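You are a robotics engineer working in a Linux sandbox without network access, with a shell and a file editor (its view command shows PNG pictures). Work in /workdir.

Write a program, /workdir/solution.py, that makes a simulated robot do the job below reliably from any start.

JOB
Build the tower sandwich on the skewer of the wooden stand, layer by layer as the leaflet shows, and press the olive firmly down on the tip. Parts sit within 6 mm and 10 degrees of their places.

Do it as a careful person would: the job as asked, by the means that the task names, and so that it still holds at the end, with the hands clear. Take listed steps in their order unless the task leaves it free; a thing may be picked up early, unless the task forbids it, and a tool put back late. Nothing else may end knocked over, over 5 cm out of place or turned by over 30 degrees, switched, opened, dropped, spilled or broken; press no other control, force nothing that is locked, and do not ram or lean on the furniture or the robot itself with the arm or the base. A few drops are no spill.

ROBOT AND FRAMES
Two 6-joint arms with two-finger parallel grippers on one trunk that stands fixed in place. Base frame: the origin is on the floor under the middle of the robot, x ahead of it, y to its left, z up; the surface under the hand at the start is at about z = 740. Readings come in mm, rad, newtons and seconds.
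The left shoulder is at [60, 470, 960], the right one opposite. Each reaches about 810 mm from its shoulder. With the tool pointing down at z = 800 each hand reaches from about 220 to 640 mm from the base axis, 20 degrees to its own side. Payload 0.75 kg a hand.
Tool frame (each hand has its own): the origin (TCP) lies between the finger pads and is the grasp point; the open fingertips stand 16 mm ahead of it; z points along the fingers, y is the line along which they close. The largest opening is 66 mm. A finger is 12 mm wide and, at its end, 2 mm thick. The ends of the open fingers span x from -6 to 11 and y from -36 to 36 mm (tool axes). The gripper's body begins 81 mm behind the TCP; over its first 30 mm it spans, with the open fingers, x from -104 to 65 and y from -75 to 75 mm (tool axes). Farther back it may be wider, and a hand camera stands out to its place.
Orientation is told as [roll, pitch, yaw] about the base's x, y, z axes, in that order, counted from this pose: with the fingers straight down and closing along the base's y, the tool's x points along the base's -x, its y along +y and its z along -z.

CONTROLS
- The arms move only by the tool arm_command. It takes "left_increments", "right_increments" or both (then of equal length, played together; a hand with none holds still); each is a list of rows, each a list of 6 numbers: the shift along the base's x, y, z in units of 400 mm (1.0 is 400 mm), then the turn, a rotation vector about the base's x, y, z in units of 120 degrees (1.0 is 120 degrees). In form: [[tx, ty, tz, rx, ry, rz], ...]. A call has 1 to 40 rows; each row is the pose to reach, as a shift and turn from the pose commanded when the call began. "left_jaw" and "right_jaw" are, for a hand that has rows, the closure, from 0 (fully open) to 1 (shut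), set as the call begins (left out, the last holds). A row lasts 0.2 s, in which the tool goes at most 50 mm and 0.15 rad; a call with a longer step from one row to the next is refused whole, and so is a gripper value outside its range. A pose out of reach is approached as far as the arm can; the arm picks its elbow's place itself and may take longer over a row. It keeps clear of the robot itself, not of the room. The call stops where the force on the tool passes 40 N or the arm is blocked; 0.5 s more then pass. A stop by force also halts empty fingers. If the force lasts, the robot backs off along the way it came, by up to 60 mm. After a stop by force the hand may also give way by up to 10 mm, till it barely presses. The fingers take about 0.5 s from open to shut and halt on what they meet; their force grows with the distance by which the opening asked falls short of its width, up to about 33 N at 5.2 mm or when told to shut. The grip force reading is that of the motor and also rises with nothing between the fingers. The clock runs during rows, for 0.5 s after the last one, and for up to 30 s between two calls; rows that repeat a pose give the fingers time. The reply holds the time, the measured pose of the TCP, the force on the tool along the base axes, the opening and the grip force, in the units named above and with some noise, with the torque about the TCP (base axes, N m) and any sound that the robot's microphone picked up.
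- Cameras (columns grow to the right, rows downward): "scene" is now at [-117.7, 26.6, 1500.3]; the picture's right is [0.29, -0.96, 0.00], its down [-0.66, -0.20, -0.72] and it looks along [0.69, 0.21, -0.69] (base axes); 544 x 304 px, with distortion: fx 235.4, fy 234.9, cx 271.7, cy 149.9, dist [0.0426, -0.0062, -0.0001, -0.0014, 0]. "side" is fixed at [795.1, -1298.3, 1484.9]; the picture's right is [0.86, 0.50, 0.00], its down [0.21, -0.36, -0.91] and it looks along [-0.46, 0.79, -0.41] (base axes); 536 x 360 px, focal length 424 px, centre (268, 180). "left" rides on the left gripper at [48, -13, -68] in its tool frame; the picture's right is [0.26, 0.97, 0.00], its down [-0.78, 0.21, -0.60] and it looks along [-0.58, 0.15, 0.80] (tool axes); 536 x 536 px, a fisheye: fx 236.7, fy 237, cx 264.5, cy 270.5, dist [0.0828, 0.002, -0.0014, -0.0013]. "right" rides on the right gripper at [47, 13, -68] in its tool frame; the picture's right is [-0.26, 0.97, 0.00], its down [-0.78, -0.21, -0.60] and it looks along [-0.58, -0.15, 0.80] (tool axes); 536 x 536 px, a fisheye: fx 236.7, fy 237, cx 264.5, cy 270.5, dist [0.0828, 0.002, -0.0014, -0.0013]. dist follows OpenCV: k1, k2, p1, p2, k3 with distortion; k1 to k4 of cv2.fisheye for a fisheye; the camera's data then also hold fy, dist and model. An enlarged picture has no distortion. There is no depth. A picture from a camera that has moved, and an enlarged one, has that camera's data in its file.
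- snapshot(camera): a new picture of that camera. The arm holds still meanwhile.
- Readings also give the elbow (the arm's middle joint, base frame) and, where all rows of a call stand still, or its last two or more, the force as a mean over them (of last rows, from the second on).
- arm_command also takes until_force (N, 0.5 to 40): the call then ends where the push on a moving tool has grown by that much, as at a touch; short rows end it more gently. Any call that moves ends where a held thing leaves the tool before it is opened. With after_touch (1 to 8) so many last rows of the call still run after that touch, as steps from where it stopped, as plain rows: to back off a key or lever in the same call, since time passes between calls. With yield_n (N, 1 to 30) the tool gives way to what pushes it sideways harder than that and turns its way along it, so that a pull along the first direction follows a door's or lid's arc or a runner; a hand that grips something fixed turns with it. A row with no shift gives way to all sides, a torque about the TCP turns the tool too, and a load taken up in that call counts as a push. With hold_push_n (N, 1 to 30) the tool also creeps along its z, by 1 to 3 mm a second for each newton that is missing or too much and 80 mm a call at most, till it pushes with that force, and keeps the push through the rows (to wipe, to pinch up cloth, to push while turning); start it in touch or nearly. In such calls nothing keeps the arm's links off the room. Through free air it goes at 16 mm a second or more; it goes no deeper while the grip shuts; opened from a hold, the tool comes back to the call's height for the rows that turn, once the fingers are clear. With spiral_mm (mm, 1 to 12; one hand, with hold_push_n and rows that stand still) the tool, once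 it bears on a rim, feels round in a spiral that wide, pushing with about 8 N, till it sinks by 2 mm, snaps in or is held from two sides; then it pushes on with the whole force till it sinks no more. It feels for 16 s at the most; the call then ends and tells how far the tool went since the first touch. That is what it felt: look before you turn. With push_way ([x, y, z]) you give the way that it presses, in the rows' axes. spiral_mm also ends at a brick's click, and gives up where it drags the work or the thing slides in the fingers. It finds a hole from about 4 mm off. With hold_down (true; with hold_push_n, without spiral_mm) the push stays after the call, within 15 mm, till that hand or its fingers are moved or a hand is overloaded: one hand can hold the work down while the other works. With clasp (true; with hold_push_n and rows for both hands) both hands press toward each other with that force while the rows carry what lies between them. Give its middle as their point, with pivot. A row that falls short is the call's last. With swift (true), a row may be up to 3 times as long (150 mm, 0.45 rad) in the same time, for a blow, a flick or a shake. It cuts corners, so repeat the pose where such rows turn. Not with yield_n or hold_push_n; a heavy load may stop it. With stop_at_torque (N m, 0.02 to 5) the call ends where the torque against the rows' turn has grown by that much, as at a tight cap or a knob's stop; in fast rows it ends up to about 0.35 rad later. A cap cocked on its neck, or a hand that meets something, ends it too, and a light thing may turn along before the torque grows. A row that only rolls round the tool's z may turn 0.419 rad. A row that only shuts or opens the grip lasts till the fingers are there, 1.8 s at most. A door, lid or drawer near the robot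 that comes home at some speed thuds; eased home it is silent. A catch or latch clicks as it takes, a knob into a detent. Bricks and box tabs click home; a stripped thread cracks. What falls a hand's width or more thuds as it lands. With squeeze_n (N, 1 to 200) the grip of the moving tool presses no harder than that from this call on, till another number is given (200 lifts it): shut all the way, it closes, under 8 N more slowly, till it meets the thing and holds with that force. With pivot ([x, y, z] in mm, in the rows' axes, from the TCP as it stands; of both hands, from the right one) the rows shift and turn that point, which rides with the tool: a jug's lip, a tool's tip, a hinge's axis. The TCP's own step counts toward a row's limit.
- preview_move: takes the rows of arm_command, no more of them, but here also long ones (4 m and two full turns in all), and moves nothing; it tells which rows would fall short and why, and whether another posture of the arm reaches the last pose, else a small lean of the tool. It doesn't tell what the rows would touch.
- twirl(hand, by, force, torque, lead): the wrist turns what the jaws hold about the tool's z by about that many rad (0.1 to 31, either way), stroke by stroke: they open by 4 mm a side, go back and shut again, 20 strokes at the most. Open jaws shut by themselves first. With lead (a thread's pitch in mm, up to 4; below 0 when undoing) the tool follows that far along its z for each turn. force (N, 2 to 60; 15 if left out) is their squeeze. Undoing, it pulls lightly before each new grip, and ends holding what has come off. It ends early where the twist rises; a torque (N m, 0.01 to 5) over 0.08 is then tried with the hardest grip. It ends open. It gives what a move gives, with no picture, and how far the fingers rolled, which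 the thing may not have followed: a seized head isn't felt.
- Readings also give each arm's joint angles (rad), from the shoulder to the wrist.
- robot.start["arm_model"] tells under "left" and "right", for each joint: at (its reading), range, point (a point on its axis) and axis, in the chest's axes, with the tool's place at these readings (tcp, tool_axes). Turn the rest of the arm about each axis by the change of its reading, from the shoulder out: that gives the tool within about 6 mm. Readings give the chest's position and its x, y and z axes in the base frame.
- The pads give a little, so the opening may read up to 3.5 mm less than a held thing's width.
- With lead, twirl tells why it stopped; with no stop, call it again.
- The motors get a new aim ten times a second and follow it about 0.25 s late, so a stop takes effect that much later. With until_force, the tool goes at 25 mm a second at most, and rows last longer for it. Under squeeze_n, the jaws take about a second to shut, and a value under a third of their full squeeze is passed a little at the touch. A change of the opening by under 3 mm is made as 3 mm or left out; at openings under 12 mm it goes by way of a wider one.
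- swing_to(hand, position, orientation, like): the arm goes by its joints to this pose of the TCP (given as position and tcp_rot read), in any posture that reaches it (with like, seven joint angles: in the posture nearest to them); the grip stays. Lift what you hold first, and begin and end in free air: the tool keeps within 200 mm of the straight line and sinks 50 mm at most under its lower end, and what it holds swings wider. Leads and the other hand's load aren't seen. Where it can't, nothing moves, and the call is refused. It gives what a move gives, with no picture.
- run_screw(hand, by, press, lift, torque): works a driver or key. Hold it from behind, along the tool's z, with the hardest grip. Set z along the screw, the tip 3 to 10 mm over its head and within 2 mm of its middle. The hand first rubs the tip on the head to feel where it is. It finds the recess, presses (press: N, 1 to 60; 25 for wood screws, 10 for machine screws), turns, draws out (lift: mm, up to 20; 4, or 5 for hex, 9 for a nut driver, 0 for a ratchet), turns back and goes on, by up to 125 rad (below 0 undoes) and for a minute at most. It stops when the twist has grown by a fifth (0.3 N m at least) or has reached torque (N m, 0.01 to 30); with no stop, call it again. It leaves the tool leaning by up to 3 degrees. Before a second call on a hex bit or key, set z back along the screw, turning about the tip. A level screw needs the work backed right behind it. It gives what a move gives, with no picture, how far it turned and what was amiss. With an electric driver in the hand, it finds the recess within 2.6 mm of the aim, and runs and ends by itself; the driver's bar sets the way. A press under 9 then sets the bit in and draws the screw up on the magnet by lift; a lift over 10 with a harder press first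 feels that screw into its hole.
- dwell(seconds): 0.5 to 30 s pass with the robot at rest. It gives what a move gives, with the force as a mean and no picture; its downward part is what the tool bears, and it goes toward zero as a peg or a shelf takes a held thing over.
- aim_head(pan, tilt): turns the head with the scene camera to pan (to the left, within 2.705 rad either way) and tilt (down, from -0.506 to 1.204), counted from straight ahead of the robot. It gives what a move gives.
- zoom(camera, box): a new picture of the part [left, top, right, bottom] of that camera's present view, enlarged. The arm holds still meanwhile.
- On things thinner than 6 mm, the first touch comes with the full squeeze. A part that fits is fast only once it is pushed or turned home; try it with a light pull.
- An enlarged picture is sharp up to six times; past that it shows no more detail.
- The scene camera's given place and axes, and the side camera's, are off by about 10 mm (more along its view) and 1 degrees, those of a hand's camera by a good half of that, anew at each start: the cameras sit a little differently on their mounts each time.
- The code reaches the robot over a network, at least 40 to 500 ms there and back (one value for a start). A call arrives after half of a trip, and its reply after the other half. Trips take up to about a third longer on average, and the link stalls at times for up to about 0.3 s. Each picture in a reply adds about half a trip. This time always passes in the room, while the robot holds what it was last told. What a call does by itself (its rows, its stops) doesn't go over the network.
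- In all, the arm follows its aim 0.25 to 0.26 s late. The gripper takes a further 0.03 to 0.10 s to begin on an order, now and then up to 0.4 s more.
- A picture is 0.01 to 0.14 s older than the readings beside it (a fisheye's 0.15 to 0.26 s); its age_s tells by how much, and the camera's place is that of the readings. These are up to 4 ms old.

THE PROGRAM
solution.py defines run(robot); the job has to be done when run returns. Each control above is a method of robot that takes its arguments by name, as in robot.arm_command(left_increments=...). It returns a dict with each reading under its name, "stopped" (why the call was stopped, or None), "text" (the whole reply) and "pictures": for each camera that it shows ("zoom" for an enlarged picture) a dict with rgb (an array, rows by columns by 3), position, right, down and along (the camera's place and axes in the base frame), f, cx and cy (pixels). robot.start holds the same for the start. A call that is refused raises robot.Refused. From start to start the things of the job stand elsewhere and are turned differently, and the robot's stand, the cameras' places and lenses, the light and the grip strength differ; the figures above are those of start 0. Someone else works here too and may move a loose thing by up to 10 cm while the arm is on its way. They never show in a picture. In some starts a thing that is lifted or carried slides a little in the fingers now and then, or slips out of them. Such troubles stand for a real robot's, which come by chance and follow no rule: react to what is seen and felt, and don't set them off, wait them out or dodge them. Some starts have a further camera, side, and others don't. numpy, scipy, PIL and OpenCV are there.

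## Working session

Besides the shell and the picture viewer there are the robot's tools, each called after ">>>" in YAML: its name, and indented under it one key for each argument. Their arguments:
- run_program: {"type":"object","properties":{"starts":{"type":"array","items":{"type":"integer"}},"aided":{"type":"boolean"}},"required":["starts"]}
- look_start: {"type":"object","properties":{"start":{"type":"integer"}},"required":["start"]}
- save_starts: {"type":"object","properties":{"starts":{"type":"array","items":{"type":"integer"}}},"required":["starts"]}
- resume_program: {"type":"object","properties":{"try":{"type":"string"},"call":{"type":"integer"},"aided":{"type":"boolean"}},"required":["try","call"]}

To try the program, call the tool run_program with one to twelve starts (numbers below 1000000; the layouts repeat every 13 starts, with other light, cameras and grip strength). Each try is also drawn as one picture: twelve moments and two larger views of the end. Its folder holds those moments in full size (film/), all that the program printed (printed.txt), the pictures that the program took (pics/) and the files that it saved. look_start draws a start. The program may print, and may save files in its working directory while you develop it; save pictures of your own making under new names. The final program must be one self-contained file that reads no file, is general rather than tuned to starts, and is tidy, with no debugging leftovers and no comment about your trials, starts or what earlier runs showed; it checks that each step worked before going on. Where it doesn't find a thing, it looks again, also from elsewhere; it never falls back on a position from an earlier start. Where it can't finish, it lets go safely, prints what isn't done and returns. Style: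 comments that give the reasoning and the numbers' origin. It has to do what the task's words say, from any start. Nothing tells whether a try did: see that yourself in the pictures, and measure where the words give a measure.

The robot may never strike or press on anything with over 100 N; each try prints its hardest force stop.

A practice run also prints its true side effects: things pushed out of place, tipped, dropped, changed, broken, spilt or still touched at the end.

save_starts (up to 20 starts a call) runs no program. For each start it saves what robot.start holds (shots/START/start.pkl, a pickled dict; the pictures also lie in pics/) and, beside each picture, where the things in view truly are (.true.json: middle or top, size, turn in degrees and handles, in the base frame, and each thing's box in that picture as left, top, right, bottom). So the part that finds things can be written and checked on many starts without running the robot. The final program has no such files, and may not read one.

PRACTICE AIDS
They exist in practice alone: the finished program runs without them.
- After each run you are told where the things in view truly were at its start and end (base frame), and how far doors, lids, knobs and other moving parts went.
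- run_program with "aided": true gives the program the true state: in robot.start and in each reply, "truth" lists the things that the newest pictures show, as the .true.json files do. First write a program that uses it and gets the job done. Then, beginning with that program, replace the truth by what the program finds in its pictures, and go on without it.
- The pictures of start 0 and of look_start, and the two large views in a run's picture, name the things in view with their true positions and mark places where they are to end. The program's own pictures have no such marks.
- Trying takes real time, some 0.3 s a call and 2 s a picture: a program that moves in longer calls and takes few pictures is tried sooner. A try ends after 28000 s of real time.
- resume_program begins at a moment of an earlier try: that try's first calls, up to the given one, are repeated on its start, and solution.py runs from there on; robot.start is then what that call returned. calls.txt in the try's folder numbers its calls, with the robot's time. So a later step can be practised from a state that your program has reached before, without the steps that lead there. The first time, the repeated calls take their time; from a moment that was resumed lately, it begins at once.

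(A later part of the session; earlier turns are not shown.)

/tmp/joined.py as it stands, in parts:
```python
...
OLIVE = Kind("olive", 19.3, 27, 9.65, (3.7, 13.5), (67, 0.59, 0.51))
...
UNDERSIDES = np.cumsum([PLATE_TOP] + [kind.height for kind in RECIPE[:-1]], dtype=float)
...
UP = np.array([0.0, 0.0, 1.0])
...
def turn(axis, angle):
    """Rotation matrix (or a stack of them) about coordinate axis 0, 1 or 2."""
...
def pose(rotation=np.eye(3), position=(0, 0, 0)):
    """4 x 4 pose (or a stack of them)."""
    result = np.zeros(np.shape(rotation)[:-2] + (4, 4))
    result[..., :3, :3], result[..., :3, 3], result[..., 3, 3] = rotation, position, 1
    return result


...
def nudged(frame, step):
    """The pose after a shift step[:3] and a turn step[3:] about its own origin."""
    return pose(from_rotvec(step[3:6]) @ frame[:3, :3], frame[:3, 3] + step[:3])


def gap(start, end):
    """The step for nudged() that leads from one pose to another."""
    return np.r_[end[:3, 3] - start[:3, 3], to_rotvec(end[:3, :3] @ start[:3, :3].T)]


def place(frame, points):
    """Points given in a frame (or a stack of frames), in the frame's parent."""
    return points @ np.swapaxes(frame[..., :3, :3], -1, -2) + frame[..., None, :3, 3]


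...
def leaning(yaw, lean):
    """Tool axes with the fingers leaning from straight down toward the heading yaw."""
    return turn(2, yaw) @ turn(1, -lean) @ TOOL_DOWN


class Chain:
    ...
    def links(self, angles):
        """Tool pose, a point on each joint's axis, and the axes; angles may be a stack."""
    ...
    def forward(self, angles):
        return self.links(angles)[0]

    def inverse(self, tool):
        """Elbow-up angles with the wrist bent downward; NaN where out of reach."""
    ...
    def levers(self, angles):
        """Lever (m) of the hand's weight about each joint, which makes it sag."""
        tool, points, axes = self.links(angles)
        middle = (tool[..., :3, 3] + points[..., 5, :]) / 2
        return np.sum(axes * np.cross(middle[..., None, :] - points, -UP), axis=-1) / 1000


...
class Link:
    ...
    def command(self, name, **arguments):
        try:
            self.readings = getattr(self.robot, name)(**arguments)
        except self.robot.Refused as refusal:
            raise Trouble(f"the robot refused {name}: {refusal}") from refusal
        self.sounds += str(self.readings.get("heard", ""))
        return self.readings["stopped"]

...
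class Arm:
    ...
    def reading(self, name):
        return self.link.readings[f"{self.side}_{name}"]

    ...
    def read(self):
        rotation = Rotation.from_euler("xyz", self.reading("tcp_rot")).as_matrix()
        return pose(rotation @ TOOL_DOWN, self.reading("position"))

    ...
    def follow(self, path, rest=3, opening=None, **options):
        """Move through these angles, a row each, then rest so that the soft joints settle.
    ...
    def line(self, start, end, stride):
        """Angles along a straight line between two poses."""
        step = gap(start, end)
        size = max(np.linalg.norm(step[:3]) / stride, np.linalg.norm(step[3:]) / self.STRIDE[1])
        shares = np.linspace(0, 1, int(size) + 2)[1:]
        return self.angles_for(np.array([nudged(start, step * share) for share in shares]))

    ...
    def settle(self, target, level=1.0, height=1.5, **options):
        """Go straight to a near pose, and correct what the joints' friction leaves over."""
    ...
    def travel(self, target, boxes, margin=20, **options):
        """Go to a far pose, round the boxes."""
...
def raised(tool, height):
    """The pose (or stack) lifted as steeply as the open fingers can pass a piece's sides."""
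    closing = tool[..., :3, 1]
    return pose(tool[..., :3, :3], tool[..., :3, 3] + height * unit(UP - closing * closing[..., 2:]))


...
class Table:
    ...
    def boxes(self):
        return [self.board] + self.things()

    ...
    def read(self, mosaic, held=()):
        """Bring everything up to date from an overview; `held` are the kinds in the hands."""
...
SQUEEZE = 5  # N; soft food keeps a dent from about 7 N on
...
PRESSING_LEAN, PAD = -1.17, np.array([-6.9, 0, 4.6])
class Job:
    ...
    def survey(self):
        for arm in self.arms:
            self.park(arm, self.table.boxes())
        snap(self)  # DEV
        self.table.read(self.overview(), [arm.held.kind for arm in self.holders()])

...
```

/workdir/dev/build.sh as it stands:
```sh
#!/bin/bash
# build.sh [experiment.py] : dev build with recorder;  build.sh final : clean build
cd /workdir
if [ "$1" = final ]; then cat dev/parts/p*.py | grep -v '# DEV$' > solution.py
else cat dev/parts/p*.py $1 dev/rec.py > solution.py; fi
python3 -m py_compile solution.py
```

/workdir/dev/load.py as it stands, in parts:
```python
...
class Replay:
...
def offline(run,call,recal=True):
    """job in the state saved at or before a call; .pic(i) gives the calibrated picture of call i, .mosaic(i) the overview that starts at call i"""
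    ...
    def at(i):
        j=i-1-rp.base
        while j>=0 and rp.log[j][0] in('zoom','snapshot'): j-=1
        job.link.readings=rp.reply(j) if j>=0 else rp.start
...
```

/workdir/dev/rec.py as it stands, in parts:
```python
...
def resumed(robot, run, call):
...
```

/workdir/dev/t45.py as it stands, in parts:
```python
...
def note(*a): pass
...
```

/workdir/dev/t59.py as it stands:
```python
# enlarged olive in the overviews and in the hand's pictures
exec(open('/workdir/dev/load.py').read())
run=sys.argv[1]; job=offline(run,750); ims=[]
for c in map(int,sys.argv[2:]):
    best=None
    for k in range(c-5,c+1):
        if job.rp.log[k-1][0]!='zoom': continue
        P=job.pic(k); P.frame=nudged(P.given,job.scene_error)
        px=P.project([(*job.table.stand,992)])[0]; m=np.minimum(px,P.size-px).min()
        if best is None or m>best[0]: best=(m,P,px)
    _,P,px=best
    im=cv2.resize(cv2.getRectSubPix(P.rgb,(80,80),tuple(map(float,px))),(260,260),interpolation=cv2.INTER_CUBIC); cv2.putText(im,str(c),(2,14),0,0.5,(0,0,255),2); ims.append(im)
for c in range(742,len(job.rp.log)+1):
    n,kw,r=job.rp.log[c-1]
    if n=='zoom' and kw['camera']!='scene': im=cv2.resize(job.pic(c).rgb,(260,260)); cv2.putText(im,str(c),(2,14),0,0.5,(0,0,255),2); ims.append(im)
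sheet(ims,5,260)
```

View /workdir/dev/out/m.png

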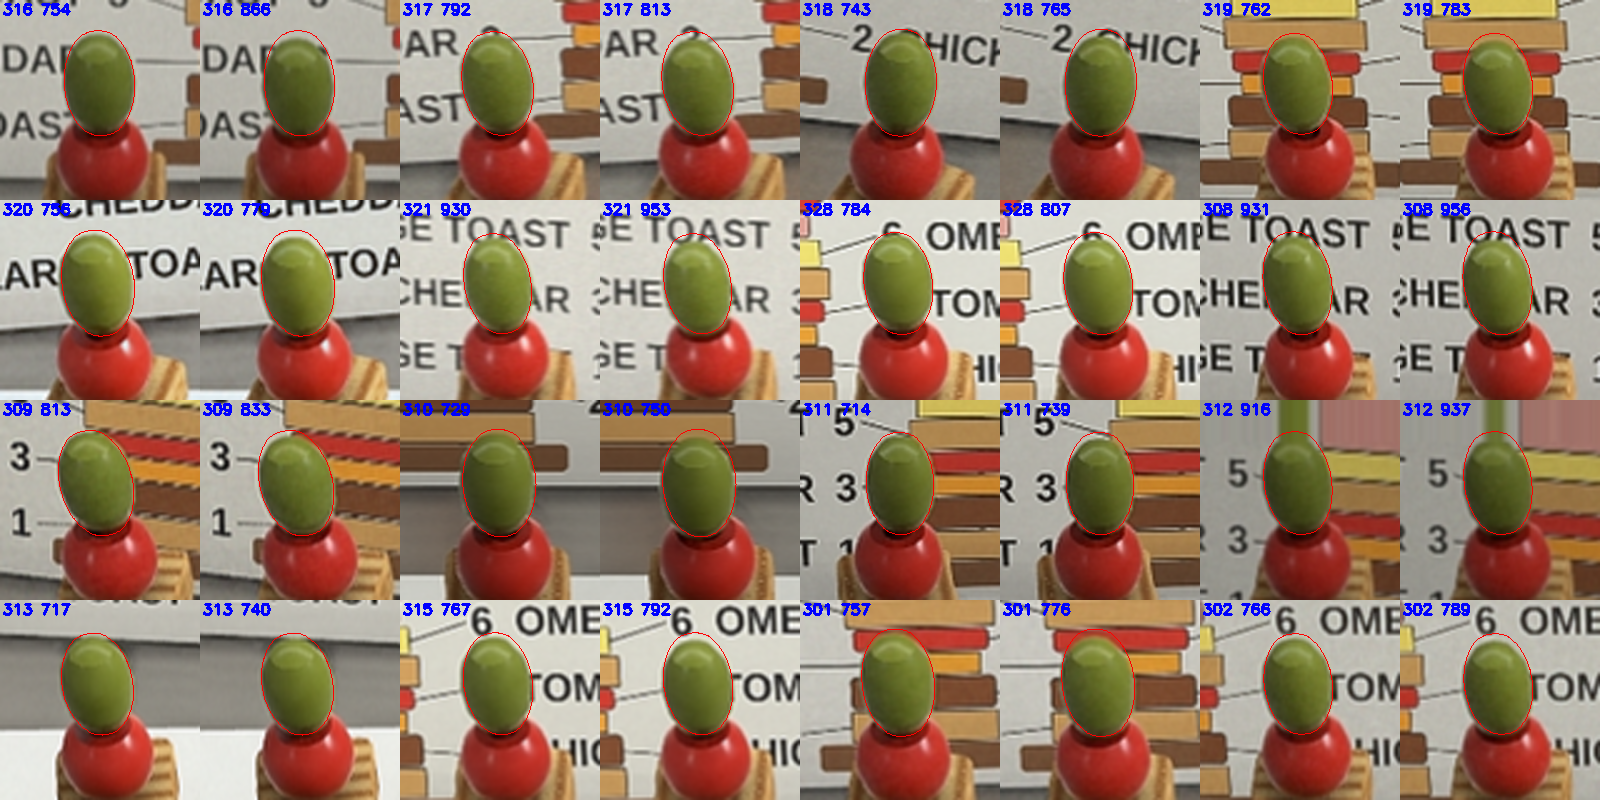

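```bash
cd /workdir; cat > dev/t61.py <<'EOF'
exec(open('/workdir/dev/load.py').read())
run=sys.argv[1]; a,b=map(int,sys.argv[2:4]); job=offline(run,a)
for c in range(a,b+1):
    n,kw,r=job.rp.log[c-1]
    if n!='arm_command': continue
    job.at(c+1)
    arm=job.arms['right_increments' in kw]
    T=arm.tool
    pad=place(T,PAD[None])[0]
    nrm=T[:3,:3]@turn(1,0)@np.array([-np.cos(0.40),0,np.sin(0.40)])
    print(c,arm.side,'pad',pad-np.r_[job.table.stand,UNDERSIDES[-1]+27],'z',T[:3,2],'normal',nrm,'F',r.get(arm.side+'_mean force'),r.get('heard'),'row',np.array(kw[arm.side+'_increments'][-1])*([400]*3+[120]*3))
EOF
python3 dev/t61.py 030_start316 755 774; python3 dev/t61.py 030_start317 793 804; python3 dev/t59.py 030_start316 754 782 813 841 866
```

```text
755 left pad [ 0.93 -0.75  7.02] z [-0.08 -0.92 -0.39] normal [ 0.  0. -1.] F [-12.73, 8.79, -1.64] None row [ 149.51 -464.51  -79.05  -61.68   73.59   67.85]
756 left pad [-0.36 -0.26  2.12] z [-0.08 -0.92 -0.39] normal [-0. -0. -1.] F [3.51, -1.03, 4.67] None row [ -5.79   1.1  -22.33  -1.56  -0.81   0.15]
757 left pad [-0.66  1.73 -1.05] z [-0.08 -0.92 -0.39] normal [ 0. -0. -1.] F [7.56, -3.88, 2.44] None row [-1.64  1.27  4.   -0.33 -0.5   0.21]
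758 left pad [-0.49  0.42 -0.78] z [-0.08 -0.92 -0.39] normal [-0. -0. -1.] F [2.84, -2.6, 4.24] None row [  2.45   1.37 -10.77   0.8    0.49   0.05]
759 left pad [ 0.91 -0.71 -0.66] z [-0.08 -0.92 -0.39] normal [-0. -0. -1.] F [-11.92, 8.64, 0.77] None row [ 0.71 -4.14  0.62 -0.06 -0.02 -0.23]
760 left pad [ 0.37 -1.34 -1.4 ] z [-0.08 -0.92 -0.38] normal [-0.   -0.01 -1.  ] F [-13.51, 8.46, 1.94] None row [ 0.44 -0.52 -3.04  0.25 -0.36 -0.25]
761 left pad [ 0.1  -1.21 -1.98] z [-0.08 -0.92 -0.38] normal [ 0.   -0.01 -1.  ] F [4.63, -1.04, 8.39] None row [-2.33  1.41 -5.59  0.23  0.53  0.1 ]
762 left pad [-0.02 -1.01 -2.27] z [-0.08 -0.92 -0.38] normal [ 0.   -0.01 -1.  ] F [8.21, -5.01, 10.3] None row [ 0.93  3.06 -2.15  0.6  -0.39  0.08]
763 left pad [-0.43 -0.39 -3.48] z [-0.08 -0.92 -0.39] normal [-0. -0. -1.] F [7.17, -4.91, 11.44] None row [-0.18  0.97 -5.01  0.48  0.23 -0.14]
764 left pad [ 0.22 -0.45 -3.41] z [-0.08 -0.92 -0.38] normal [ 0.01 -0.01 -1.  ] F [0.59, -2.73, 11.3] None row [ 0.18  0.9  -3.08  0.4   0.   -0.02]
765 left pad [ 0.16 -0.34 -3.52] z [-0.08 -0.92 -0.38] normal [ 0.   -0.01 -1.  ] F [8.83, -6.6, 14.23] None row [ 0.6   0.16 -2.48 -0.01 -0.    0.24]
766 left pad [-0.52 -0.16 -3.54] z [-0.08 -0.92 -0.39] normal [-0.01 -0.   -1.  ] F [5.55, -5.88, 14.97] None row [-0.9   0.11 -1.95  0.43  0.8  -0.26]
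767 left pad [-0.53 -0.35 -3.64] z [-0.08 -0.92 -0.39] normal [ 0. -0. -1.] F [-1.3, -2.24, 13.15] None row [-0.42 -0.47 -2.37  0.36  0.2  -0.15]
768 left pad [-0.47 -0.35 -3.74] z [-0.08 -0.92 -0.39] normal [ 0.01 -0.   -1.  ] F [0.95, -1.73, 16.72] None row [ 0.29  0.3  -5.38  0.51 -0.52  0.02]
769 left pad [-0.28 -0.42 -3.75] z [-0.08 -0.92 -0.39] normal [-0.01 -0.   -1.  ] F [0.87, -2.34, 18.57] None row [ 1.45  1.15 -3.05  0.23  0.07  0.13]
770 left pad [-0.14 -0.42 -3.75] z [-0.08 -0.92 -0.39] normal [-0. -0. -1.] F [-0.86, -1.13, 19.44] None row [ 0.52  0.29 -3.05  0.27  0.85  0.3 ]
771 left pad [ 0.99 -0.85 -3.88] z [-0.07 -0.92 -0.39] normal [ 0.02 -0.   -1.  ] F [-5.11, -0.14, 18.77] None row [ 0.35  0.22 -2.59  0.02 -0.52 -0.15]
772 left pad [-2.16  6.85 14.27] z [-0.1  -0.89 -0.45] normal [-0.02  0.07 -1.  ] F [5.89, -5.71, 23.66] None row [ 0.16  0.34 -2.92  0.13 -0.12 -0.01]
773 left pad [-2.16  6.85 14.27] z [-0.1  -0.89 -0.45] normal [-0.02  0.07 -1.  ] F [-1.4, 0.42, -7.72] None row [-7.05  0.12 82.2  -1.5  -1.78 -1.06]
793 left pad [0.45 0.83 5.73] z [-0.08 -0.92 -0.39] normal [-0.  0. -1.] F [-10.99, 5.67, -0.98] None row [ 141.34 -390.42  -84.53  -62.88   66.22   68.97]
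794 left pad [-0.43  0.1   2.51] z [-0.08 -0.92 -0.38] normal [ 0.   -0.01 -1.  ] F [1.62, -0.17, 4.79] None row [ -1.43   2.36 -23.01  -0.88  -1.04   0.1 ]
795 left pad [-0.55 -0.8  -0.86] z [-0.08 -0.92 -0.39] normal [ 0. -0. -1.] F [2.13, 0.62, 4.66] None row [-1.87 -2.21 -3.05 -0.16 -0.01 -0.09]
796 left pad [-0.55 -0.81 -0.96] z [-0.08 -0.92 -0.39] normal [-0. -0. -1.] F [0.8, 0.86, 4.44] None row [ 0.16  0.21 -3.65  0.56  0.36  0.18]
797 left pad [-0.89 -0.35 -1.14] z [-0.08 -0.92 -0.38] normal [-0.   -0.01 -1.  ] F [-4.35, 0.23, 5.14] None row [ 0.7   2.27 -2.62  0.03 -0.04 -0.23]
798 left pad [-0.35 -0.55 -1.24] z [-0.08 -0.92 -0.38] normal [ 0.   -0.01 -1.  ] F [-6.5, 0.84, 6.73] None row [ 0.48  0.84 -2.99  0.14 -0.05 -0.21]
799 left pad [-0.04 -0.64 -1.35] z [-0.08 -0.92 -0.38] normal [ 0.   -0.01 -1.  ] F [-5.51, 2.69, 8.58] None row [ 0.56 -1.08 -3.4   0.64 -0.34  0.18]
800 left pad [ 1.3  -0.76 -1.75] z [-0.08 -0.92 -0.39] normal [ 0.01 -0.   -1.  ] F [-6.94, 2.83, 9.98] None row [ 0.28  0.55 -3.    0.48  0.31  0.21]
801 left pad [ 0.35 -0.64 -1.65] z [-0.08 -0.92 -0.38] normal [ 0.   -0.01 -1.  ] F [1.45, -0.97, 13.73] None row [ 1.33  2.16 -3.    0.33 -0.09  0.14]
802 left pad [-0.63 -0.62 -2.55] z [-0.08 -0.92 -0.39] normal [ 0. -0. -1.] F [-2.16, -1.55, 13.65] None row [-2.46  0.66 -2.59  0.23  0.69 -0.38]
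803 left pad [ 0.12  3.93 36.77] z [-0.09 -0.9  -0.43] normal [-0.02  0.04 -1.  ] F [0.66, -1.82, 16.45] snap row [ 0.71  0.74 -3.38  0.43 -0.27  0.14]
804 left pad [ 0.12  3.93 36.77] z [-0.09 -0.9  -0.43] normal [-0.02  0.04 -1.  ] F [0.04, -0.77, -6.8] None row [-3.22 -1.07 79.36 -1.18 -1.88 -0.42]
```

View /workdir/dev/out/m.png

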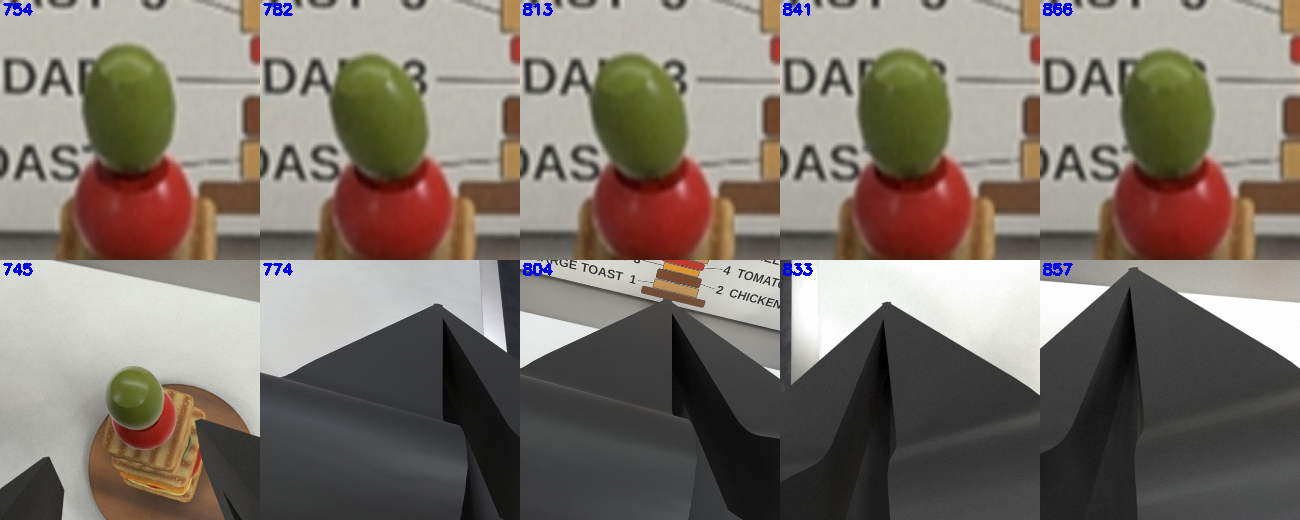

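```bash
cd /workdir; cat dev/parts/p1_geom.py; for r in runs/026_* runs/027_* runs/030_*; do echo -n "$r:$(grep -c 'short:' $r/log.txt) "; done
```

```text
# ---------------------------------------------------------------- geometry

UP = np.array([0.0, 0.0, 1.0])
TOOL_DOWN = np.diag([-1.0, 1.0, -1.0])  # the tool's axes at roll = pitch = yaw = 0


def turn(axis, angle):
    """Rotation matrix (or a stack of them) about coordinate axis 0, 1 or 2."""
    angle = np.asarray(angle, float)
    i, j = (axis + 1) % 3, (axis + 2) % 3
    matrix = np.zeros(angle.shape + (3, 3))
    matrix[..., axis, axis] = 1
    matrix[..., i, i] = matrix[..., j, j] = np.cos(angle)
    matrix[..., j, i] = np.sin(angle)
    matrix[..., i, j] = -np.sin(angle)
    return matrix


def from_rotvec(vector):
    return cv2.Rodrigues(np.array(vector, float))[0]


def to_rotvec(matrix):
    return Rotation.from_matrix(matrix).as_rotvec()


def pose(rotation=np.eye(3), position=(0, 0, 0)):
    """4 x 4 pose (or a stack of them)."""
    result = np.zeros(np.shape(rotation)[:-2] + (4, 4))
    result[..., :3, :3], result[..., :3, 3], result[..., 3, 3] = rotation, position, 1
    return result


def shifted(frame, shift):
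    return pose(frame[:3, :3], frame[:3, 3] + shift)


def nudged(frame, step):
    """The pose after a shift step[:3] and a turn step[3:] about its own origin."""
    return pose(from_rotvec(step[3:6]) @ frame[:3, :3], frame[:3, 3] + step[:3])


def gap(start, end):
    """The step for nudged() that leads from one pose to another."""
    return np.r_[end[:3, 3] - start[:3, 3], to_rotvec(end[:3, :3] @ start[:3, :3].T)]


def place(frame, points):
    """Points given in a frame (or a stack of frames), in the frame's parent."""
    return points @ np.swapaxes(frame[..., :3, :3], -1, -2) + frame[..., None, :3, 3]


def unit(vectors):
    return vectors / np.linalg.norm(vectors, axis=-1, keepdims=True)


def angle_between(a, b):
    return np.arccos(np.clip(np.sum(unit(a) * unit(b), axis=-1), -1, 1))


def leaning(yaw, lean):
    """Tool axes with the fingers leaning from straight down toward the heading yaw."""
    return turn(2, yaw) @ turn(1, -lean) @ TOOL_DOWN


class Chain:
    """One arm's kinematics, with sizes and ranges taken from robot.start["arm_model"].

    Its own six angles: heading, upper arm's rise, elbow's bend, forearm's roll,
    wrist's bend, hand's roll. The last three axes meet, so the inverse is closed.
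    """

    AXES = (2, 1, 1, 0, 1, 0)
    SENSE = np.array([1, -1, 1, 1, 1, 1])
    READINGS = [0, 1, 3, 4, 5, 6]  # the third of the seven readings is a fixed joint
    LINK_TO_TOOL = np.array([[0.0, 0, 1], [0, 1, 0], [-1, 0, 0]])

    def __init__(self, model, chest):
        points = np.array(model["point"])[[1, 3, 5]] + chest
        tcp = np.array(model["tcp"]) + chest
        self.shoulder = points[0]
        self.lengths = np.linalg.norm(np.diff(np.vstack([points, tcp]), axis=0), axis=1)
        at = np.array(model["at"])[self.READINGS]
        angles = self.inverse(pose(np.array(model["tool_axes"]).T, tcp))
        given_axes = np.array(model["axis"])[self.READINGS]
        self.sign = np.sign(np.sum(self.links(angles)[2] * given_axes, axis=1))
        self.zero = angles - self.sign * at
        ranges = np.array(model["range"])[self.READINGS]
        self.low, self.high = np.sort(self.zero + self.sign * ranges.T, axis=0)

    def from_readings(self, readings):
        return self.zero + self.sign * np.array(readings)[self.READINGS]

    def links(self, angles):
        """Tool pose, a point on each joint's axis, and the axes; angles may be a stack."""
        rotation, point, points, axes = np.eye(3), self.shoulder, [], []
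        reach = (0, self.lengths[0], self.lengths[1], 0, 0, self.lengths[2])
        for joint, axis in enumerate(self.AXES):
            rotation = rotation @ turn(axis, self.SENSE[joint] * angles[..., joint])
            axes.append(self.SENSE[joint] * rotation[..., axis])
            points.append(np.broadcast_to(point, axes[-1].shape))
            point = point + reach[joint] * rotation[..., 0]
        return pose(rotation @ self.LINK_TO_TOOL, point), np.stack(points, -2), np.stack(axes, -2)

    def forward(self, angles):
        return self.links(angles)[0]

    def inverse(self, tool):
        """Elbow-up angles with the wrist bent downward; NaN where out of reach."""
        upper, fore, hand = self.lengths
        wrist = tool[..., :3, 3] - hand * tool[..., :3, 2] - self.shoulder
        span = np.linalg.norm(wrist, axis=-1)
        cosine = (span ** 2 - upper ** 2 - fore ** 2) / (2 * upper * fore)
        bend = np.arccos(np.where(np.abs(cosine) <= 1, cosine, np.nan))
        heading = np.arctan2(wrist[..., 1], wrist[..., 0])
        rise = (np.arcsin(wrist[..., 2] / span)
                + np.arctan2(fore * np.sin(bend), upper + fore * np.cos(bend)))
        forearm = turn(2, heading) @ turn(1, bend - rise)
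        rest = np.swapaxes(forearm, -1, -2) @ tool[..., :3, :3] @ self.LINK_TO_TOOL.T
        return np.stack([heading, rise, bend, np.arctan2(rest[..., 1, 0], -rest[..., 2, 0]),
                         np.arccos(np.clip(rest[..., 0, 0], -1, 1)),
                         np.arctan2(rest[..., 0, 1], rest[..., 0, 2])], axis=-1)

    def levers(self, angles):
        """Lever (m) of the hand's weight about each joint, which makes it sag."""
        tool, points, axes = self.links(angles)
        middle = (tool[..., :3, 3] + points[..., 5, :]) / 2
        return np.sum(axes * np.cross(middle[..., None, :] - points, -UP), axis=-1) / 1000
runs/026_start301:0 runs/026_start302:0 runs/026_start303:0 runs/026_start304:0 runs/026_start305:2 runs/026_start306:0 runs/026_start307:0 runs/027_start308:0 runs/027_start309:0 runs/027_start310:0 runs/027_start311:0 runs/027_start312:0 runs/027_start313:0 runs/027_start315:0 runs/030_start316:3 runs/030_start317:0 runs/030_start318:2 runs/030_start319:0 runs/030_start320:0 runs/030_start321:0 runs/030_start328:0 
```

```bash
cd /workdir; cat > dev/t62.py <<'EOF'
# joint stiffness: torque (from the force readings) against aim - angle
exec(open('/workdir/dev/load.py').read())
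for run in sys.argv[1:]:
    job=offline(run,0); rp=job.rp
    for arm in job.arms:
        job.link.readings=rp.start; cmd=arm.read; X=[];Y=[];P=[]
        for i,(n,kw,r) in enumerate(rp.log):
            k=arm.side+'_increments'
            if n!='arm_command' or k not in kw: continue
            cmd=nudged(cmd,np.array(kw[k][-1])*([400]*3+[np.radians(120)]*3))
            job.link.readings=r
            if arm.side+'_mean force' not in r: continue
            q=arm.angles; a=arm.chain.inverse(cmd)
            T,pts,ax=arm.chain.links(q)
            F=np.array(r[arm.side+'_mean force']); M=np.array(r[arm.side+'_moment'])
            tau=np.sum(ax*(np.cross(T[:3,3]-pts,F)/1000+M),axis=1)
            if np.isfinite(a).all() and np.abs(a-q).max()<0.5: X.append(a-q);Y.append(tau);P.append(i)
        X,Y=np.array(X),np.array(Y)
        ks=[np.polyfit(X[:,j],Y[:,j],1) for j in range(6)]
        print(run,arm.side,len(X),'k',np.array([k[0] for k in ks]),'corr',np.array([np.corrcoef(X[:,j],Y[:,j])[0,1] for j in range(6)]))
        if X[-12:,1].std()>0.01:
            print('   last',np.array([np.polyfit(X[-10:,j],Y[-10:,j],1)[0] for j in range(6)]))
EOF
python3 dev/t62.py 030_start317 030_start319 030_start320 027_start310 026_start301
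```

```text
030_start317 left 173 k [  1.02 -43.99 -58.8    0.04  12.05   0.42] corr [ 0.01 -0.48 -0.55  0.    0.21  0.32]
   last [-132.82 -181.7  -428.87  -65.    -60.3    -4.36]
030_start317 right 66 k [-10.2   -8.29 -49.15  -1.31  13.36   0.36] corr [-0.07 -0.16 -0.48 -0.16  0.22  0.31]
   last [133.2   -0.67 -56.62 -12.98  37.78   0.68]
030_start319 left 144 k [-14.35 -28.32 -58.95   1.97  18.43   0.4 ] corr [-0.1  -0.35 -0.55  0.11  0.31  0.36]
   last [-118.32 -162.36 -383.49  -52.36  -22.05    4.01]
030_start319 right 90 k [-38.01  -7.8  -70.34  -0.74  26.12   0.47] corr [-0.27 -0.1  -0.62 -0.1   0.37  0.45]
   last [ 106.28    7.66 -156.07    1.05  185.04    0.8 ]
030_start320 left 145 k [-24.84 -42.21 -61.15   1.1   12.22   0.14] corr [-0.2  -0.44 -0.55  0.05  0.21  0.13]
   last [-165.97 -166.   -356.62  -89.68  -45.09   -1.75]
030_start320 right 106 k [-10.02 -17.55 -67.48  -0.66  28.54   0.52] corr [-0.06 -0.31 -0.58 -0.09  0.33  0.44]
   last [-142.3    -7.    -60.5     2.69   59.67   -0.03]
027_start310 left 121 k [-13.02 -24.35 -50.01  -0.51  12.41   0.3 ] corr [-0.06 -0.31 -0.45 -0.03  0.22  0.29]
   last [ -93.09 -179.25 -383.81  -67.7   -13.2    -4.57]
027_start310 right 115 k [-18.22 -16.74 -55.36  -2.38  33.39   0.46] corr [-0.1  -0.3  -0.6  -0.24  0.47  0.31]
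026_start301 left 152 k [  0.71 -30.63 -59.93   0.73  14.03   0.21] corr [ 0.   -0.35 -0.5   0.04  0.2   0.15]
   last [ 274.52 -188.49 -385.36  -79.26  -86.55   -2.06]
026_start301 right 104 k [-19.92 -17.64 -84.74  -0.98  28.81   0.17] corr [-0.1  -0.24 -0.59 -0.09  0.32  0.14]
   last [  23.67   26.14 -152.99   -1.52  130.25    0.16]
```

```bash
cd /workdir; cat > dev/t63.py <<'EOF'
# joint stiffness from the pressing steps
exec(open('/workdir/dev/load.py').read())
allX=[];allY=[]
for run in sys.argv[1:]:
    job=offline(run,0); rp=job.rp
    log=open('/workdir/runs/%s/log.txt'%run).read().split('\n')
    calls=[int(l.split()[0]) for l in log if '  press ' in l]
    side=[l.split()[2] for l in log if 'PRESS' in l][0]
    arm=job.arms[side=='right']
    job.link.readings=rp.start; cmd=arm.read; X=[];Y=[];Q=[];FF=[]
    for i,(n,kw,r) in enumerate(rp.log):
        k=arm.side+'_increments'
        if n!='arm_command' or k not in kw: continue
        cmd=nudged(cmd,np.array(kw[k][-1])*([400]*3+[np.radians(120)]*3))
        job.link.readings=r
        if i+1 not in calls: continue
        q=arm.angles; a=arm.chain.inverse(cmd)
        T,pts,ax=arm.chain.links(q)
        F=np.array(r[arm.side+'_mean force']); M=np.array(r[arm.side+'_moment'])
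        tau=np.sum(ax*(np.cross(T[:3,3]-pts,F)/1000+M),axis=1)
        X.append(a-q);Y.append(tau);Q.append(q);FF.append(np.r_[F,M])
    X,Y,Q=np.array(X),np.array(Y),np.array(Q)
    if run==sys.argv[1] or run==sys.argv[2]:
        print(run,Q[0],'levers',arm.chain.levers(Q[0]))
        for x,y,q,f in zip(X,Y,Q,FF): print('  ',np.round(x*1000).astype(int),y,np.round((q-Q[0])*1000).astype(int),f)
    allX.append(X-X.mean(0));allY.append(Y-Y.mean(0))
X=np.vstack(allX);Y=np.vstack(allY)
print('k',(X*Y).sum(0)/(X*X).sum(0),'k2',(Y*Y).sum(0)/(X*Y).sum(0))
EOF
python3 dev/t63.py 030_start317 030_start321 030_start319 030_start320 027_start310 026_start301 026_start302 026_start303 026_start304 027_start308 027_start309 027_start311 027_start312 027_start313 027_start315 030_start328
```

```text
030_start317 [-0.38  1.07  1.51 -1.32  1.14 -1.21] levers [ 0.   -0.45  0.3   0.08 -0.03 -0.  ]
   [  0 -23  -6 -19  13  25] [ 0.71  2.   -1.79 -0.71  0.09  0.01] [0 0 0 0 0 0] [ 2.13  0.62  4.66  0.03  0.09 -0.24]
   [  2 -24 -10 -10  16  17] [ 0.3   2.06 -1.52 -0.55  0.36  0.09] [-3 -3  5 -2 -9  2] [ 0.8   0.86  4.44  0.02  0.02 -0.29]
   [  8 -30 -10  -8  25  28] [-1.1   2.76 -0.9  -0.52  0.78 -0.  ] [ -3  -2   7  -3 -11   1] [-4.35  0.23  5.14  0.15 -0.13  0.29]
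   [  7 -32 -10  -1  18  28] [-1.61  3.64 -0.95 -0.67  1.33 -0.02] [ 0 -6  7 -9 -1  7] [-6.5   0.84  6.73  0.08 -0.1   0.28]
   [  3 -34  -8   5   7  26] [-1.1   4.34 -1.44 -0.94  1.85 -0.06] [-1 -6  5 -8 -4 11] [-5.51  2.69  8.58 -0.15  0.17 -0.24]
   [  4 -37  -6  10   5  23] [-1.43  5.09 -1.61 -1.18  2.14 -0.12] [-2 -6  5 -6 -6  9] [-6.94  2.83  9.98 -0.21  0.2  -0.14]
   [  8 -39  -2  15   7  25] [-0.24  6.31 -4.73 -2.22  0.95  0.01] [ -1  -8   4  -7 -11  12] [ 1.45 -0.97 13.73 -0.03  0.15 -0.37]
   [  8 -41   1  19  11  24] [-1.02  6.74 -4.33 -2.33  0.98  0.  ] [-1 -7  4 -6 -7  8] [-2.16 -1.55 13.65 -0.12 -0.12  0.3 ]
   [ 10 -44   2  21   3  25] [-0.65  7.64 -5.55 -2.64  1.07 -0.  ] [-2 -7  7 -5 -7 13] [ 0.66 -1.82 16.45  0.07  0.08 -0.19]
030_start321 [-0.94  0.99  1.38  1.3   1.04  1.38] levers [ 0.   -0.48  0.32 -0.08 -0.02  0.  ]
   [ -1   2  28  43 -13 -48] [-0.09  2.08 -1.9   0.71 -0.42 -0.01] [0 0 0 0 0 0] [ 2.   -1.03  4.12 -0.17  0.15 -0.28]
   [  0   6  33  47 -21 -53] [ 0.03  2.02 -1.86  0.76  0.07 -0.01] [ 0 -5  2 -2 -2 -2] [ 1.55 -1.6   4.27  0.09  0.01  0.23]
   [  0   6  38  42 -26 -54] [-0.83  2.72 -3.06  1.21 -0.49  0.  ] [ -1  -6   7  11  -1 -16] [ 2.93 -4.38  5.9   0.07  0.01  0.15]
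   [  3   4  36  23 -25 -48] [-2.4   4.16 -5.66  2.15 -1.4  -0.02] [  1  -4  15  22  -8 -25] [  6.06 -10.63   9.42   0.13  -0.04   0.33]
   [ -1   1  27  16 -18 -41] [ 0.51  3.52 -1.82  1.01  0.62  0.06] [  1  -3  12  14  -8 -22] [-1.02  2.3   6.37  0.02 -0.14 -0.17]
   [ -1  -2  40  13 -21 -43] [-0.54  5.06 -4.88  2.14 -0.73  0.02] [  0  -4  10  11  -4 -17] [ 4.71 -3.97 10.08 -0.1  -0.1  -0.31]
   [  0  -5  42  11 -29 -47] [-0.83  6.17 -6.08  2.58 -0.72  0.04] [  0  -3  12  11  -5 -20] [ 5.59 -5.9  12.72  0.04 -0.04 -0.04]
   [  0 -10  42   8 -26 -43] [-1.78  6.77 -7.3   2.95 -1.06 -0.02] [  1  -2  13  11 -10 -19] [ 6.58 -9.41 14.26  0.11 -0.11  0.24]
   [ -2 -16  39   4 -17 -45] [-1.11  6.75 -7.79  3.11 -1.13 -0.03] [  1  -1  16  11 -11 -23] [  9.27 -10.15  14.59   0.13  -0.01   0.36]
k [-110.13 -214.6  -326.76  -46.97  -32.2    -0.36] k2 [-1072.46  -250.06  -449.26   -76.81 -1036.16  -358.86]
```

```bash
cd /workdir; for r in runs/026_* runs/027_* runs/030_*; do echo "${r:5}: $(grep '  press' $r/log.txt | head -9 | sed -E 's/.*press \[ *([-0-9.]+) +([-0-9.]+) +([-0-9.]+) *\] \[.*, (.*)\]/\1 \2 \3 \4/' | awk '{printf "(%4.1f %4.1f %4.1f) ", $1,$2,$3}')"; done
```

```text
026_start301: (-0.2  0.7  4.3) (-0.2 -0.8 -0.8) ( 0.4 -1.0 -1.1) ( 0.8 -0.7 -1.6) ( 0.1 -1.2 -1.7) ( 0.1 -1.1 -1.8) (-0.3 -0.5 -2.6) 
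026_start302: (-0.0  0.6  3.5) (-0.0 -0.3  0.2) ( 0.3 -0.4 -1.6) ( 0.5 -0.3 -1.9) ( 0.6 -0.2 -1.9) ( 0.3 -0.4 -1.9) ( 0.3 -0.4 -2.0) ( 0.7  0.1 -2.1) ( 0.7 -0.4 -3.1) 
026_start303: (-0.5 -0.6  3.0) ( 0.2 -0.1  0.2) ( 1.0 -0.3 -1.3) ( 0.4 -0.7 -1.6) ( 0.2 -0.4 -1.6) (-0.2  0.0 -1.6) (-0.1  0.2 -1.6) ( 0.0 -0.0 -1.7) (-0.3 -0.3 -2.0) 
026_start304: ( 0.3  0.4  1.5) ( 0.1 -0.4  0.2) ( 0.3 -0.3 -0.5) ( 0.4 -0.4 -0.7) ( 0.1 -0.4 -0.9) ( 0.1 -0.5 -0.9) (-0.1 -0.6 -1.0) (-0.1 -0.5 -1.1) ( 0.3  0.2 -2.2) 
026_start305: (-0.5  0.5  2.6) (-0.4 -0.4  0.2) ( 0.8  0.3  0.0) ( 0.1 -0.2 -0.6) ( 0.4  0.7 -0.3) ( 0.3  0.3 -0.6) ( 0.3  0.2 -0.8) (-0.0 -0.4 -1.6) 
026_start306: (-0.0  0.0  3.2) ( 0.1  0.1  0.4) (-0.8  0.2 -1.0) ( 0.0 -0.7 -1.1) (-0.1 -0.8 -1.4) ( 0.3 -0.7 -1.5) ( 0.3 -0.5 -1.6) (-0.5 -0.1 -2.5) 
026_start307: (-1.4  0.8  2.3) (-0.6  0.2  1.9) ( 0.2 -0.0 -0.5) ( 0.1 -0.3 -0.5) ( 0.2 -0.6 -0.8) ( 0.7 -0.7 -1.1) (-0.0 -0.3 -0.8) (-0.3 -0.2 -0.9) (-0.2 -0.2 -1.0) 
027_start308: (-0.1  0.6  5.7) (-0.1 -0.4  2.7) ( 0.0 -0.7 -0.5) ( 0.2 -0.4 -1.0) ( 0.1  0.3 -1.4) ( 0.1  0.5 -1.5) ( 0.2  0.1 -1.6) ( 0.3  0.1 -1.6) ( 0.3 -0.5 -1.9) 
027_start309: ( 0.8  0.6  1.6) ( 0.1  0.2 -0.2) ( 0.1 -0.4 -0.4) ( 0.1 -0.5 -0.8) ( 0.6 -0.6 -1.0) (-0.7 -0.7 -1.1) (-0.3 -0.5 -2.0) 
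027_start310: ( 0.0  0.1  2.3) (-0.5 -0.6  0.0) (-0.2 -0.4 -0.9) ( 0.0 -0.7 -1.1) ( 0.0 -0.5 -1.4) ( 0.0 -0.4 -1.4) (-0.2 -0.4 -1.7) (-0.2 -0.6 -2.0) (-0.6 -0.3 -2.5) 
027_start311: ( 0.1  0.4  3.2) ( 0.5  0.8  0.4) (-0.4  0.3  0.6) (-0.4 -0.3 -0.9) ( 0.6 -0.5 -1.4) ( 0.1 -1.1 -1.8) (-0.1 -0.9 -2.2) (-0.6  0.2 -2.2) (-0.4  0.3 -2.2) 
027_start312: ( 0.0  0.4  3.4) (-0.2  0.4 -0.3) ( 0.2  0.1 -0.5) ( 0.3 -0.4 -0.7) ( 0.7 -0.2 -1.0) ( 1.3 -0.4 -1.3) ( 0.1  0.4 -2.2) 
027_start313: ( 0.8  0.0  1.7) (-0.6  0.5 -0.4) (-0.2 -0.4 -0.6) ( 0.2 -0.7 -1.1) ( 0.6 -0.4 -1.1) ( 0.3 -0.8 -1.4) ( 0.6 -0.2 -1.4) (-1.9 -1.5 -3.1) (-2.2 -1.8 -3.4) 
027_start315: (-0.1 -0.5  3.8) (-0.3  0.0  1.1) ( 0.5  0.3 -0.8) ( 0.7 -0.1 -0.9) ( 0.2  0.4 -1.2) ( 0.3 -0.0 -1.2) ( 0.3  0.2 -1.4) ( 0.3  0.2 -1.5) (-0.1  0.6 -1.5) 
030_start316: (-0.3 -0.2  2.1) (-0.7  1.8 -1.1) (-0.5  0.5 -0.8) ( 0.9 -0.7 -0.7) ( 0.4 -1.3 -1.4) ( 0.1 -1.1 -2.0) (-0.0 -0.9 -2.3) (-0.4 -0.4 -3.5) ( 0.1 -0.4 -3.4) 
030_start317: (-0.4  0.1  2.5) (-0.5 -0.8 -0.9) (-0.5 -0.8 -1.0) (-0.8 -0.3 -1.1) (-0.3 -0.5 -1.3) (-0.1 -0.6 -1.4) ( 1.2 -0.7 -1.8) ( 0.3 -0.6 -1.7) (-0.6 -0.6 -2.5) 
030_start318: (-0.2 -0.2  0.5) (-0.2 -0.7 -0.2) (-0.1 -0.3 -0.1) ( 0.1 -0.3 -0.3) ( 0.2 -0.3 -0.3) ( 1.1  0.9 -0.8) ( 0.3  0.2 -0.7) (-0.2 -0.2 -1.6) 
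030_start319: (-0.5  0.3  2.7) ( 0.6  0.0 -0.4) ( 0.3 -0.9 -1.1) (-0.3 -0.6 -1.5) (-0.1 -0.1 -1.5) (-0.2 -0.5 -1.4) ( 0.3 -0.5 -1.5) (-0.6 -0.1 -1.7) (-0.1 -0.7 -2.9) 
030_start320: ( 1.0  0.3  2.1) (-1.0  0.1 -0.6) (-0.1 -0.5 -0.9) (-0.2 -0.4 -1.1) ( 0.3 -0.4 -1.2) ( 0.1 -0.4 -1.2) ( 0.2 -0.4 -1.4) (-0.2 -1.3 -1.8) (-1.3 -1.1 -1.9) 
030_start321: ( 0.6 -0.2  2.1) ( 0.5 -0.6 -1.3) ( 0.6 -0.2 -1.6) ( 0.9 -0.1 -2.0) ( 0.7 -0.2 -2.0) ( 0.4  0.1 -2.1) ( 0.2  0.2 -2.1) ( 0.4 -0.1 -2.2) (-0.0  0.2 -3.0) 
030_start328: (-0.1 -0.4  2.1) (-0.0  0.9 -0.8) ( 0.3  0.4 -1.1) ( 0.6  0.0 -1.2) ( 0.4 -0.1 -1.5) ( 0.4 -0.4 -1.6) ( 0.5 -0.6 -1.8) ( 0.6 -0.3 -2.1) ( 0.6  0.4 -2.7) 
```

```bash
cd /workdir; cat > dev/t64.py <<'EOF'
# joint stiffness from the pressing steps, per run (first two against last two steps)
exec(open('/workdir/dev/load.py').read())
for run in sys.argv[1:]:
    job=offline(run,0); rp=job.rp
    log=open('/workdir/runs/%s/log.txt'%run).read().split('\n')
    calls=[int(l.split()[0]) for l in log if '  press ' in l][:16]
    side=[l.split()[2] for l in log if 'PRESS' in l][0]
    arm=job.arms[side=='right']
    job.link.readings=rp.start; cmd=arm.read; X=[];Y=[];Q=[];FF=[]
    for i,(n,kw,r) in enumerate(rp.log):
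        k=arm.side+'_increments'
        if n!='arm_command' or k not in kw: continue
        cmd=nudged(cmd,np.array(kw[k][-1])*([400]*3+[np.radians(120)]*3))
        job.link.readings=r
        if i+1 not in calls: continue
        q=arm.angles; a=arm.chain.inverse(cmd)
        T,pts,ax=arm.chain.links(q)
        F=np.array(r[arm.side+'_mean force']); M=np.array(r[arm.side+'_moment'])
        tau=np.sum(ax*(np.cross(T[:3,3]-pts,F)/1000+M),axis=1)
        X.append(a-q);Y.append(tau);Q.append(q);FF.append(np.r_[F,M])
    X,Y,Q=np.array(X),np.array(Y),np.array(Q)
    dX=X[-2:].mean(0)-X[1:3].mean(0); dY=Y[-2:].mean(0)-Y[1:3].mean(0)
    print(run,side,'lev',arm.chain.levers(Q[0])[1:5],'dX',np.round(dX*1000).astype(int),'dT',dY,'k',np.round(-dY/dX).astype(int))
EOF
python3 dev/t64.py $(cd runs; ls -d 026_* 027_* 030_*)
```

```text
026_start301 left lev [-0.48  0.31  0.08 -0.02] dX [ 6 -7 14 28  3 -3] dT [ 2.03  3.82 -6.16 -2.49 -2.02 -0.01] k [-352  522  450   89  658   -5]
026_start302 left lev [-0.48  0.31 -0.08 -0.02] dX [  1 -14  12 -33  -9   3] dT [-0.15  4.5  -3.38  1.83  0.39  0.14] k [158 320 286  56  41 -55]
026_start303 left lev [-0.5   0.32  0.08 -0.02] dX [  3 -32   0  33   4  -4] dT [-1.6   5.49 -2.38 -1.14  1.24  0.  ] k [   528    172 -10878     34   -298      1]
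026_start304 left lev [-0.45  0.3   0.08 -0.03] dX [  3 -20   3  41  -3  -9] dT [-1.7   4.05 -1.11 -1.07  1.53 -0.09] k [676 201 407  26 498 -11]
026_start305 right lev [-0.53  0.34  0.07 -0.01] dX [ -5  -1  34  25 -14  18] dT [ 0.14  3.68 -2.48 -1.16 -0.01 -0.11] k [  28 6715   73   46    0    6]
026_start306 left lev [-0.48  0.31  0.07 -0.02] dX [  5 -14   4  35  -1  -9] dT [-0.79  3.71 -2.62 -1.41  0.4  -0.08] k [151 274 691  40 475  -9]
026_start307 left lev [-0.47  0.31  0.08 -0.02] dX [  3 -24   8  39   0 -11] dT [ 1.3   6.42 -6.87 -2.71 -0.89  0.07] k [ -491   265   809    69 -1833     6]
027_start308 left lev [-0.48  0.32 -0.08 -0.02] dX [ -5 -25   8 -30   5  -2] dT [-0.44  5.32 -4.65  2.04 -0.4   0.05] k [-97 210 581  67  80  20]
027_start309 left lev [-0.42  0.3   0.08 -0.04] dX [  2 -10   3  31 -12  -6] dT [-1.26  3.53 -0.77 -0.68  1.72 -0.05] k [524 344 228  22 142  -7]
027_start310 left lev [-0.48  0.31  0.08 -0.02] dX [  2 -18   6  35  -4  -3] dT [-0.71  4.54 -3.24 -1.73  0.32 -0.04] k [357 253 564  50  79 -15]
027_start311 left lev [-0.54  0.34  0.07 -0.01] dX [  2 -27  16  24 -13  -1] dT [-1.17  6.42 -3.07 -1.31  1.46  0.02] k [491 239 194  54 108  21]
027_start312 left lev [-0.51  0.33 -0.07 -0.01] dX [  0  -7  11 -24  -1   2] dT [-0.77  3.66 -3.85  1.61 -0.98  0.09] k [-1907   545   349    66  -986   -45]
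027_start313 left lev [-0.42  0.29  0.08 -0.03] dX [ 15 -29   1  41 -10  -6] dT [-3.3   5.81 -2.26 -1.62  2.23 -0.03] k [ 220  199 1923   39  226   -5]
027_start315 left lev [-0.48  0.31 -0.08 -0.02] dX [  0 -30   0 -43 -14  14] dT [ 1.4   5.91 -2.21  1.27  1.94  0.03] k [-12665    197  -5106     29    143     -2]
030_start316 left lev [-0.5   0.32  0.08 -0.02] dX [  8 -39  29  37 -10  19] dT [-0.34  9.73 -8.15 -3.53  0.09 -0.07] k [ 41 251 280  94   9   4]
030_start317 left lev [-0.45  0.3   0.08 -0.03] dX [  4 -16  11  29 -13   2] dT [-0.44  4.78 -3.73 -1.95  0.46 -0.05] k [108 292 329  67  34  20]
030_start318 right lev [-0.53  0.33  0.07 -0.01] dX [ -5  -5  29  19 -15   8] dT [ 0.84  4.79 -4.52 -1.69 -0.82 -0.03] k [ 180 1065  157   87  -53    4]
030_start319 left lev [-0.48  0.31  0.07 -0.02] dX [  3 -19   7  27  -3  -2] dT [-0.8   4.42 -3.06 -1.45  0.28 -0.02] k [315 230 415  53 101 -13]
030_start320 left lev [-0.47  0.31  0.08 -0.02] dX [  7 -23  16  27 -10   0] dT [-0.49  5.88 -4.79 -2.21  0.22 -0.03] k [ 65 256 292  82  23 154]
030_start321 left lev [-0.48  0.32 -0.08 -0.02] dX [ -1 -19   5 -38   2  10] dT [-1.04  4.39 -5.08  2.05 -0.89 -0.02] k [-1088   232  1084    53   432     2]
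030_start328 left lev [-0.48  0.31 -0.08 -0.02] dX [ -4 -18  14 -28  -6   7] dT [-1.08  5.53 -5.75  2.36 -1.02 -0.06] k [-290  314  415   84 -175    8]
```

```bash
cd /workdir; cat > dev/exp_push.py <<'EOF'


STIFF = np.array([200, 250, 380, 55, 80, 20])
def push(arm, newtons):
    tool, joints, axes = arm.chain.links(arm.angles)
    torques = np.sum(axes * np.cross(tool[:3, 3] - joints, -newtons * UP), axis=1) / 1000
    step = gap(tool, arm.chain.forward(arm.angles + torques / STIFF))
    rows = np.array([0.33, 0.67, 1, 1, 1, 1, 1])[:, None] * step / ([400] * 3 + [np.radians(120)] * 3)
    return arm.link.command("arm_command", **{f"{arm.side}_increments": rows.tolist()}), step

def run(robot):
    job = resumed(robot, "030_start316", 754)
    table = job.table; table.built = 19
    side, way = 0, 85
    axes = leaning(np.radians(way), PRESSING_LEAN)
    tool = pose(axes, np.r_[table.stand, UNDERSIDES[-1] + OLIVE.height] - axes @ PAD)
    arm = job.arms[side]
    arm.travel(raised(tool, 35), table.boxes(), opening=0, squeeze_n=SQUEEZE)
    arm.settle(raised(tool, 5), level=1.5, height=2.5, stride=6)
    note("start", gap(tool, arm.tool) * [1, 1, 1, 57, 57, 57], arm.reading("force"))
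    for _ in range(14):
        stopped, step = push(arm, 2.5)
        note("  press", gap(tool, arm.tool) * [1, 1, 1, 57, 57, 57], arm.reading("mean force"), step[:3])
        if stopped or "snap" in job.link.sounds or arm.reading("mean force")[2] > 30 or gap(tool, arm.tool)[2] < -9:
            break
    arm.follow(arm.line(arm.tool, raised(arm.tool, 60), 8))
    job.survey()
EOF
dev/build.sh dev/exp_push.py
```

```text
(no output)
```

>>> resume_program:
  try: "030_start316"
  call: 754

```text
start 316: the program ran to its end; ended at 1270 s after 18 calls; force stops 0; side effects: none; picture: runs/031_start316/film.png
truly, at the start (base frame, mm): wooden skewer stand middle [438.0, 41.0, 874.0], turned -91.0 degrees; large toast square middle [677.0, 368.0, 746.0], turned -16.0 degrees; chicken patty middle [568.0, 125.0, 758.0], turned -171.0 degrees; cheddar square middle [291.0, -118.0, 756.0], turned -23.0 degrees; tomato round middle [608.0, -321.0, 754.0], turned 58.0 degrees; large toast square middle [546.0, 339.0, 758.0], turned -113.0 degrees; omelette square middle [468.0, 204.0, 757.0], turned 125.0 degrees; sausage round middle [474.0, -231.0, 757.0], turned -141.0 degrees; tomato round middle [543.0, -211.0, 756.0], turned -92.0 degrees; medium toast square middle [358.0, 284.0, 758.0], turned 104.0 degrees; cheddar square middle [508.0, -113.0, 756.0], turned 87.0 degrees; sausage round middle [430.0, -363.0, 757.0], turned 164.0 degrees; cucumber round middle [357.0, -358.0, 756.0], turned -108.0 degrees; medium toast square middle [345.0, 414.0, 758.0], turned -12.0 degrees; cucumber round middle [383.0, -280.0, 756.0], turned -64.0 degrees; small toast square middle [297.0, 94.0, 758.0], turned -158.0 degrees
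truly, at the end (base frame, mm): wooden skewer stand middle [438.0, 41.0, 874.0], turned -91.0 degrees; large toast square middle [439.0, 42.0, 821.0], turned -2.0 degrees; chicken patty middle [438.0, 43.0, 791.0], turned -111.0 degrees; cheddar square middle [437.0, 42.0, 802.0], turned -91.0 degrees; tomato round middle [439.0, 41.0, 811.0], turned 83.0 degrees; large toast square middle [439.0, 42.0, 778.0], turned 179.0 degrees; omelette square middle [438.0, 43.0, 833.0], turned 88.0 degrees; sausage round middle [438.0, 40.0, 883.0], turned -80.0 degrees; tomato round middle [439.0, 41.0, 853.0], turned -169.0 degrees; medium toast square middle [437.0, 42.0, 863.0], turned 179.0 degrees; cheddar square middle [437.0, 41.0, 874.0], turned 180.0 degrees; sausage round middle [438.0, 40.0, 843.0], turned -138.0 degrees; cucumber round middle [437.0, 42.0, 893.0], turned 165.0 degrees; medium toast square middle [439.0, 41.0, 904.0], turned 179.0 degrees; cucumber round middle [438.0, 42.0, 914.0], turned -15.0 degrees; small toast square middle [438.0, 41.0, 953.0], turned -91.0 degrees
real 39 s {'arm_command': 34, 'snapshot': 1, 'zoom': 3} cpu 3 MB 425
```

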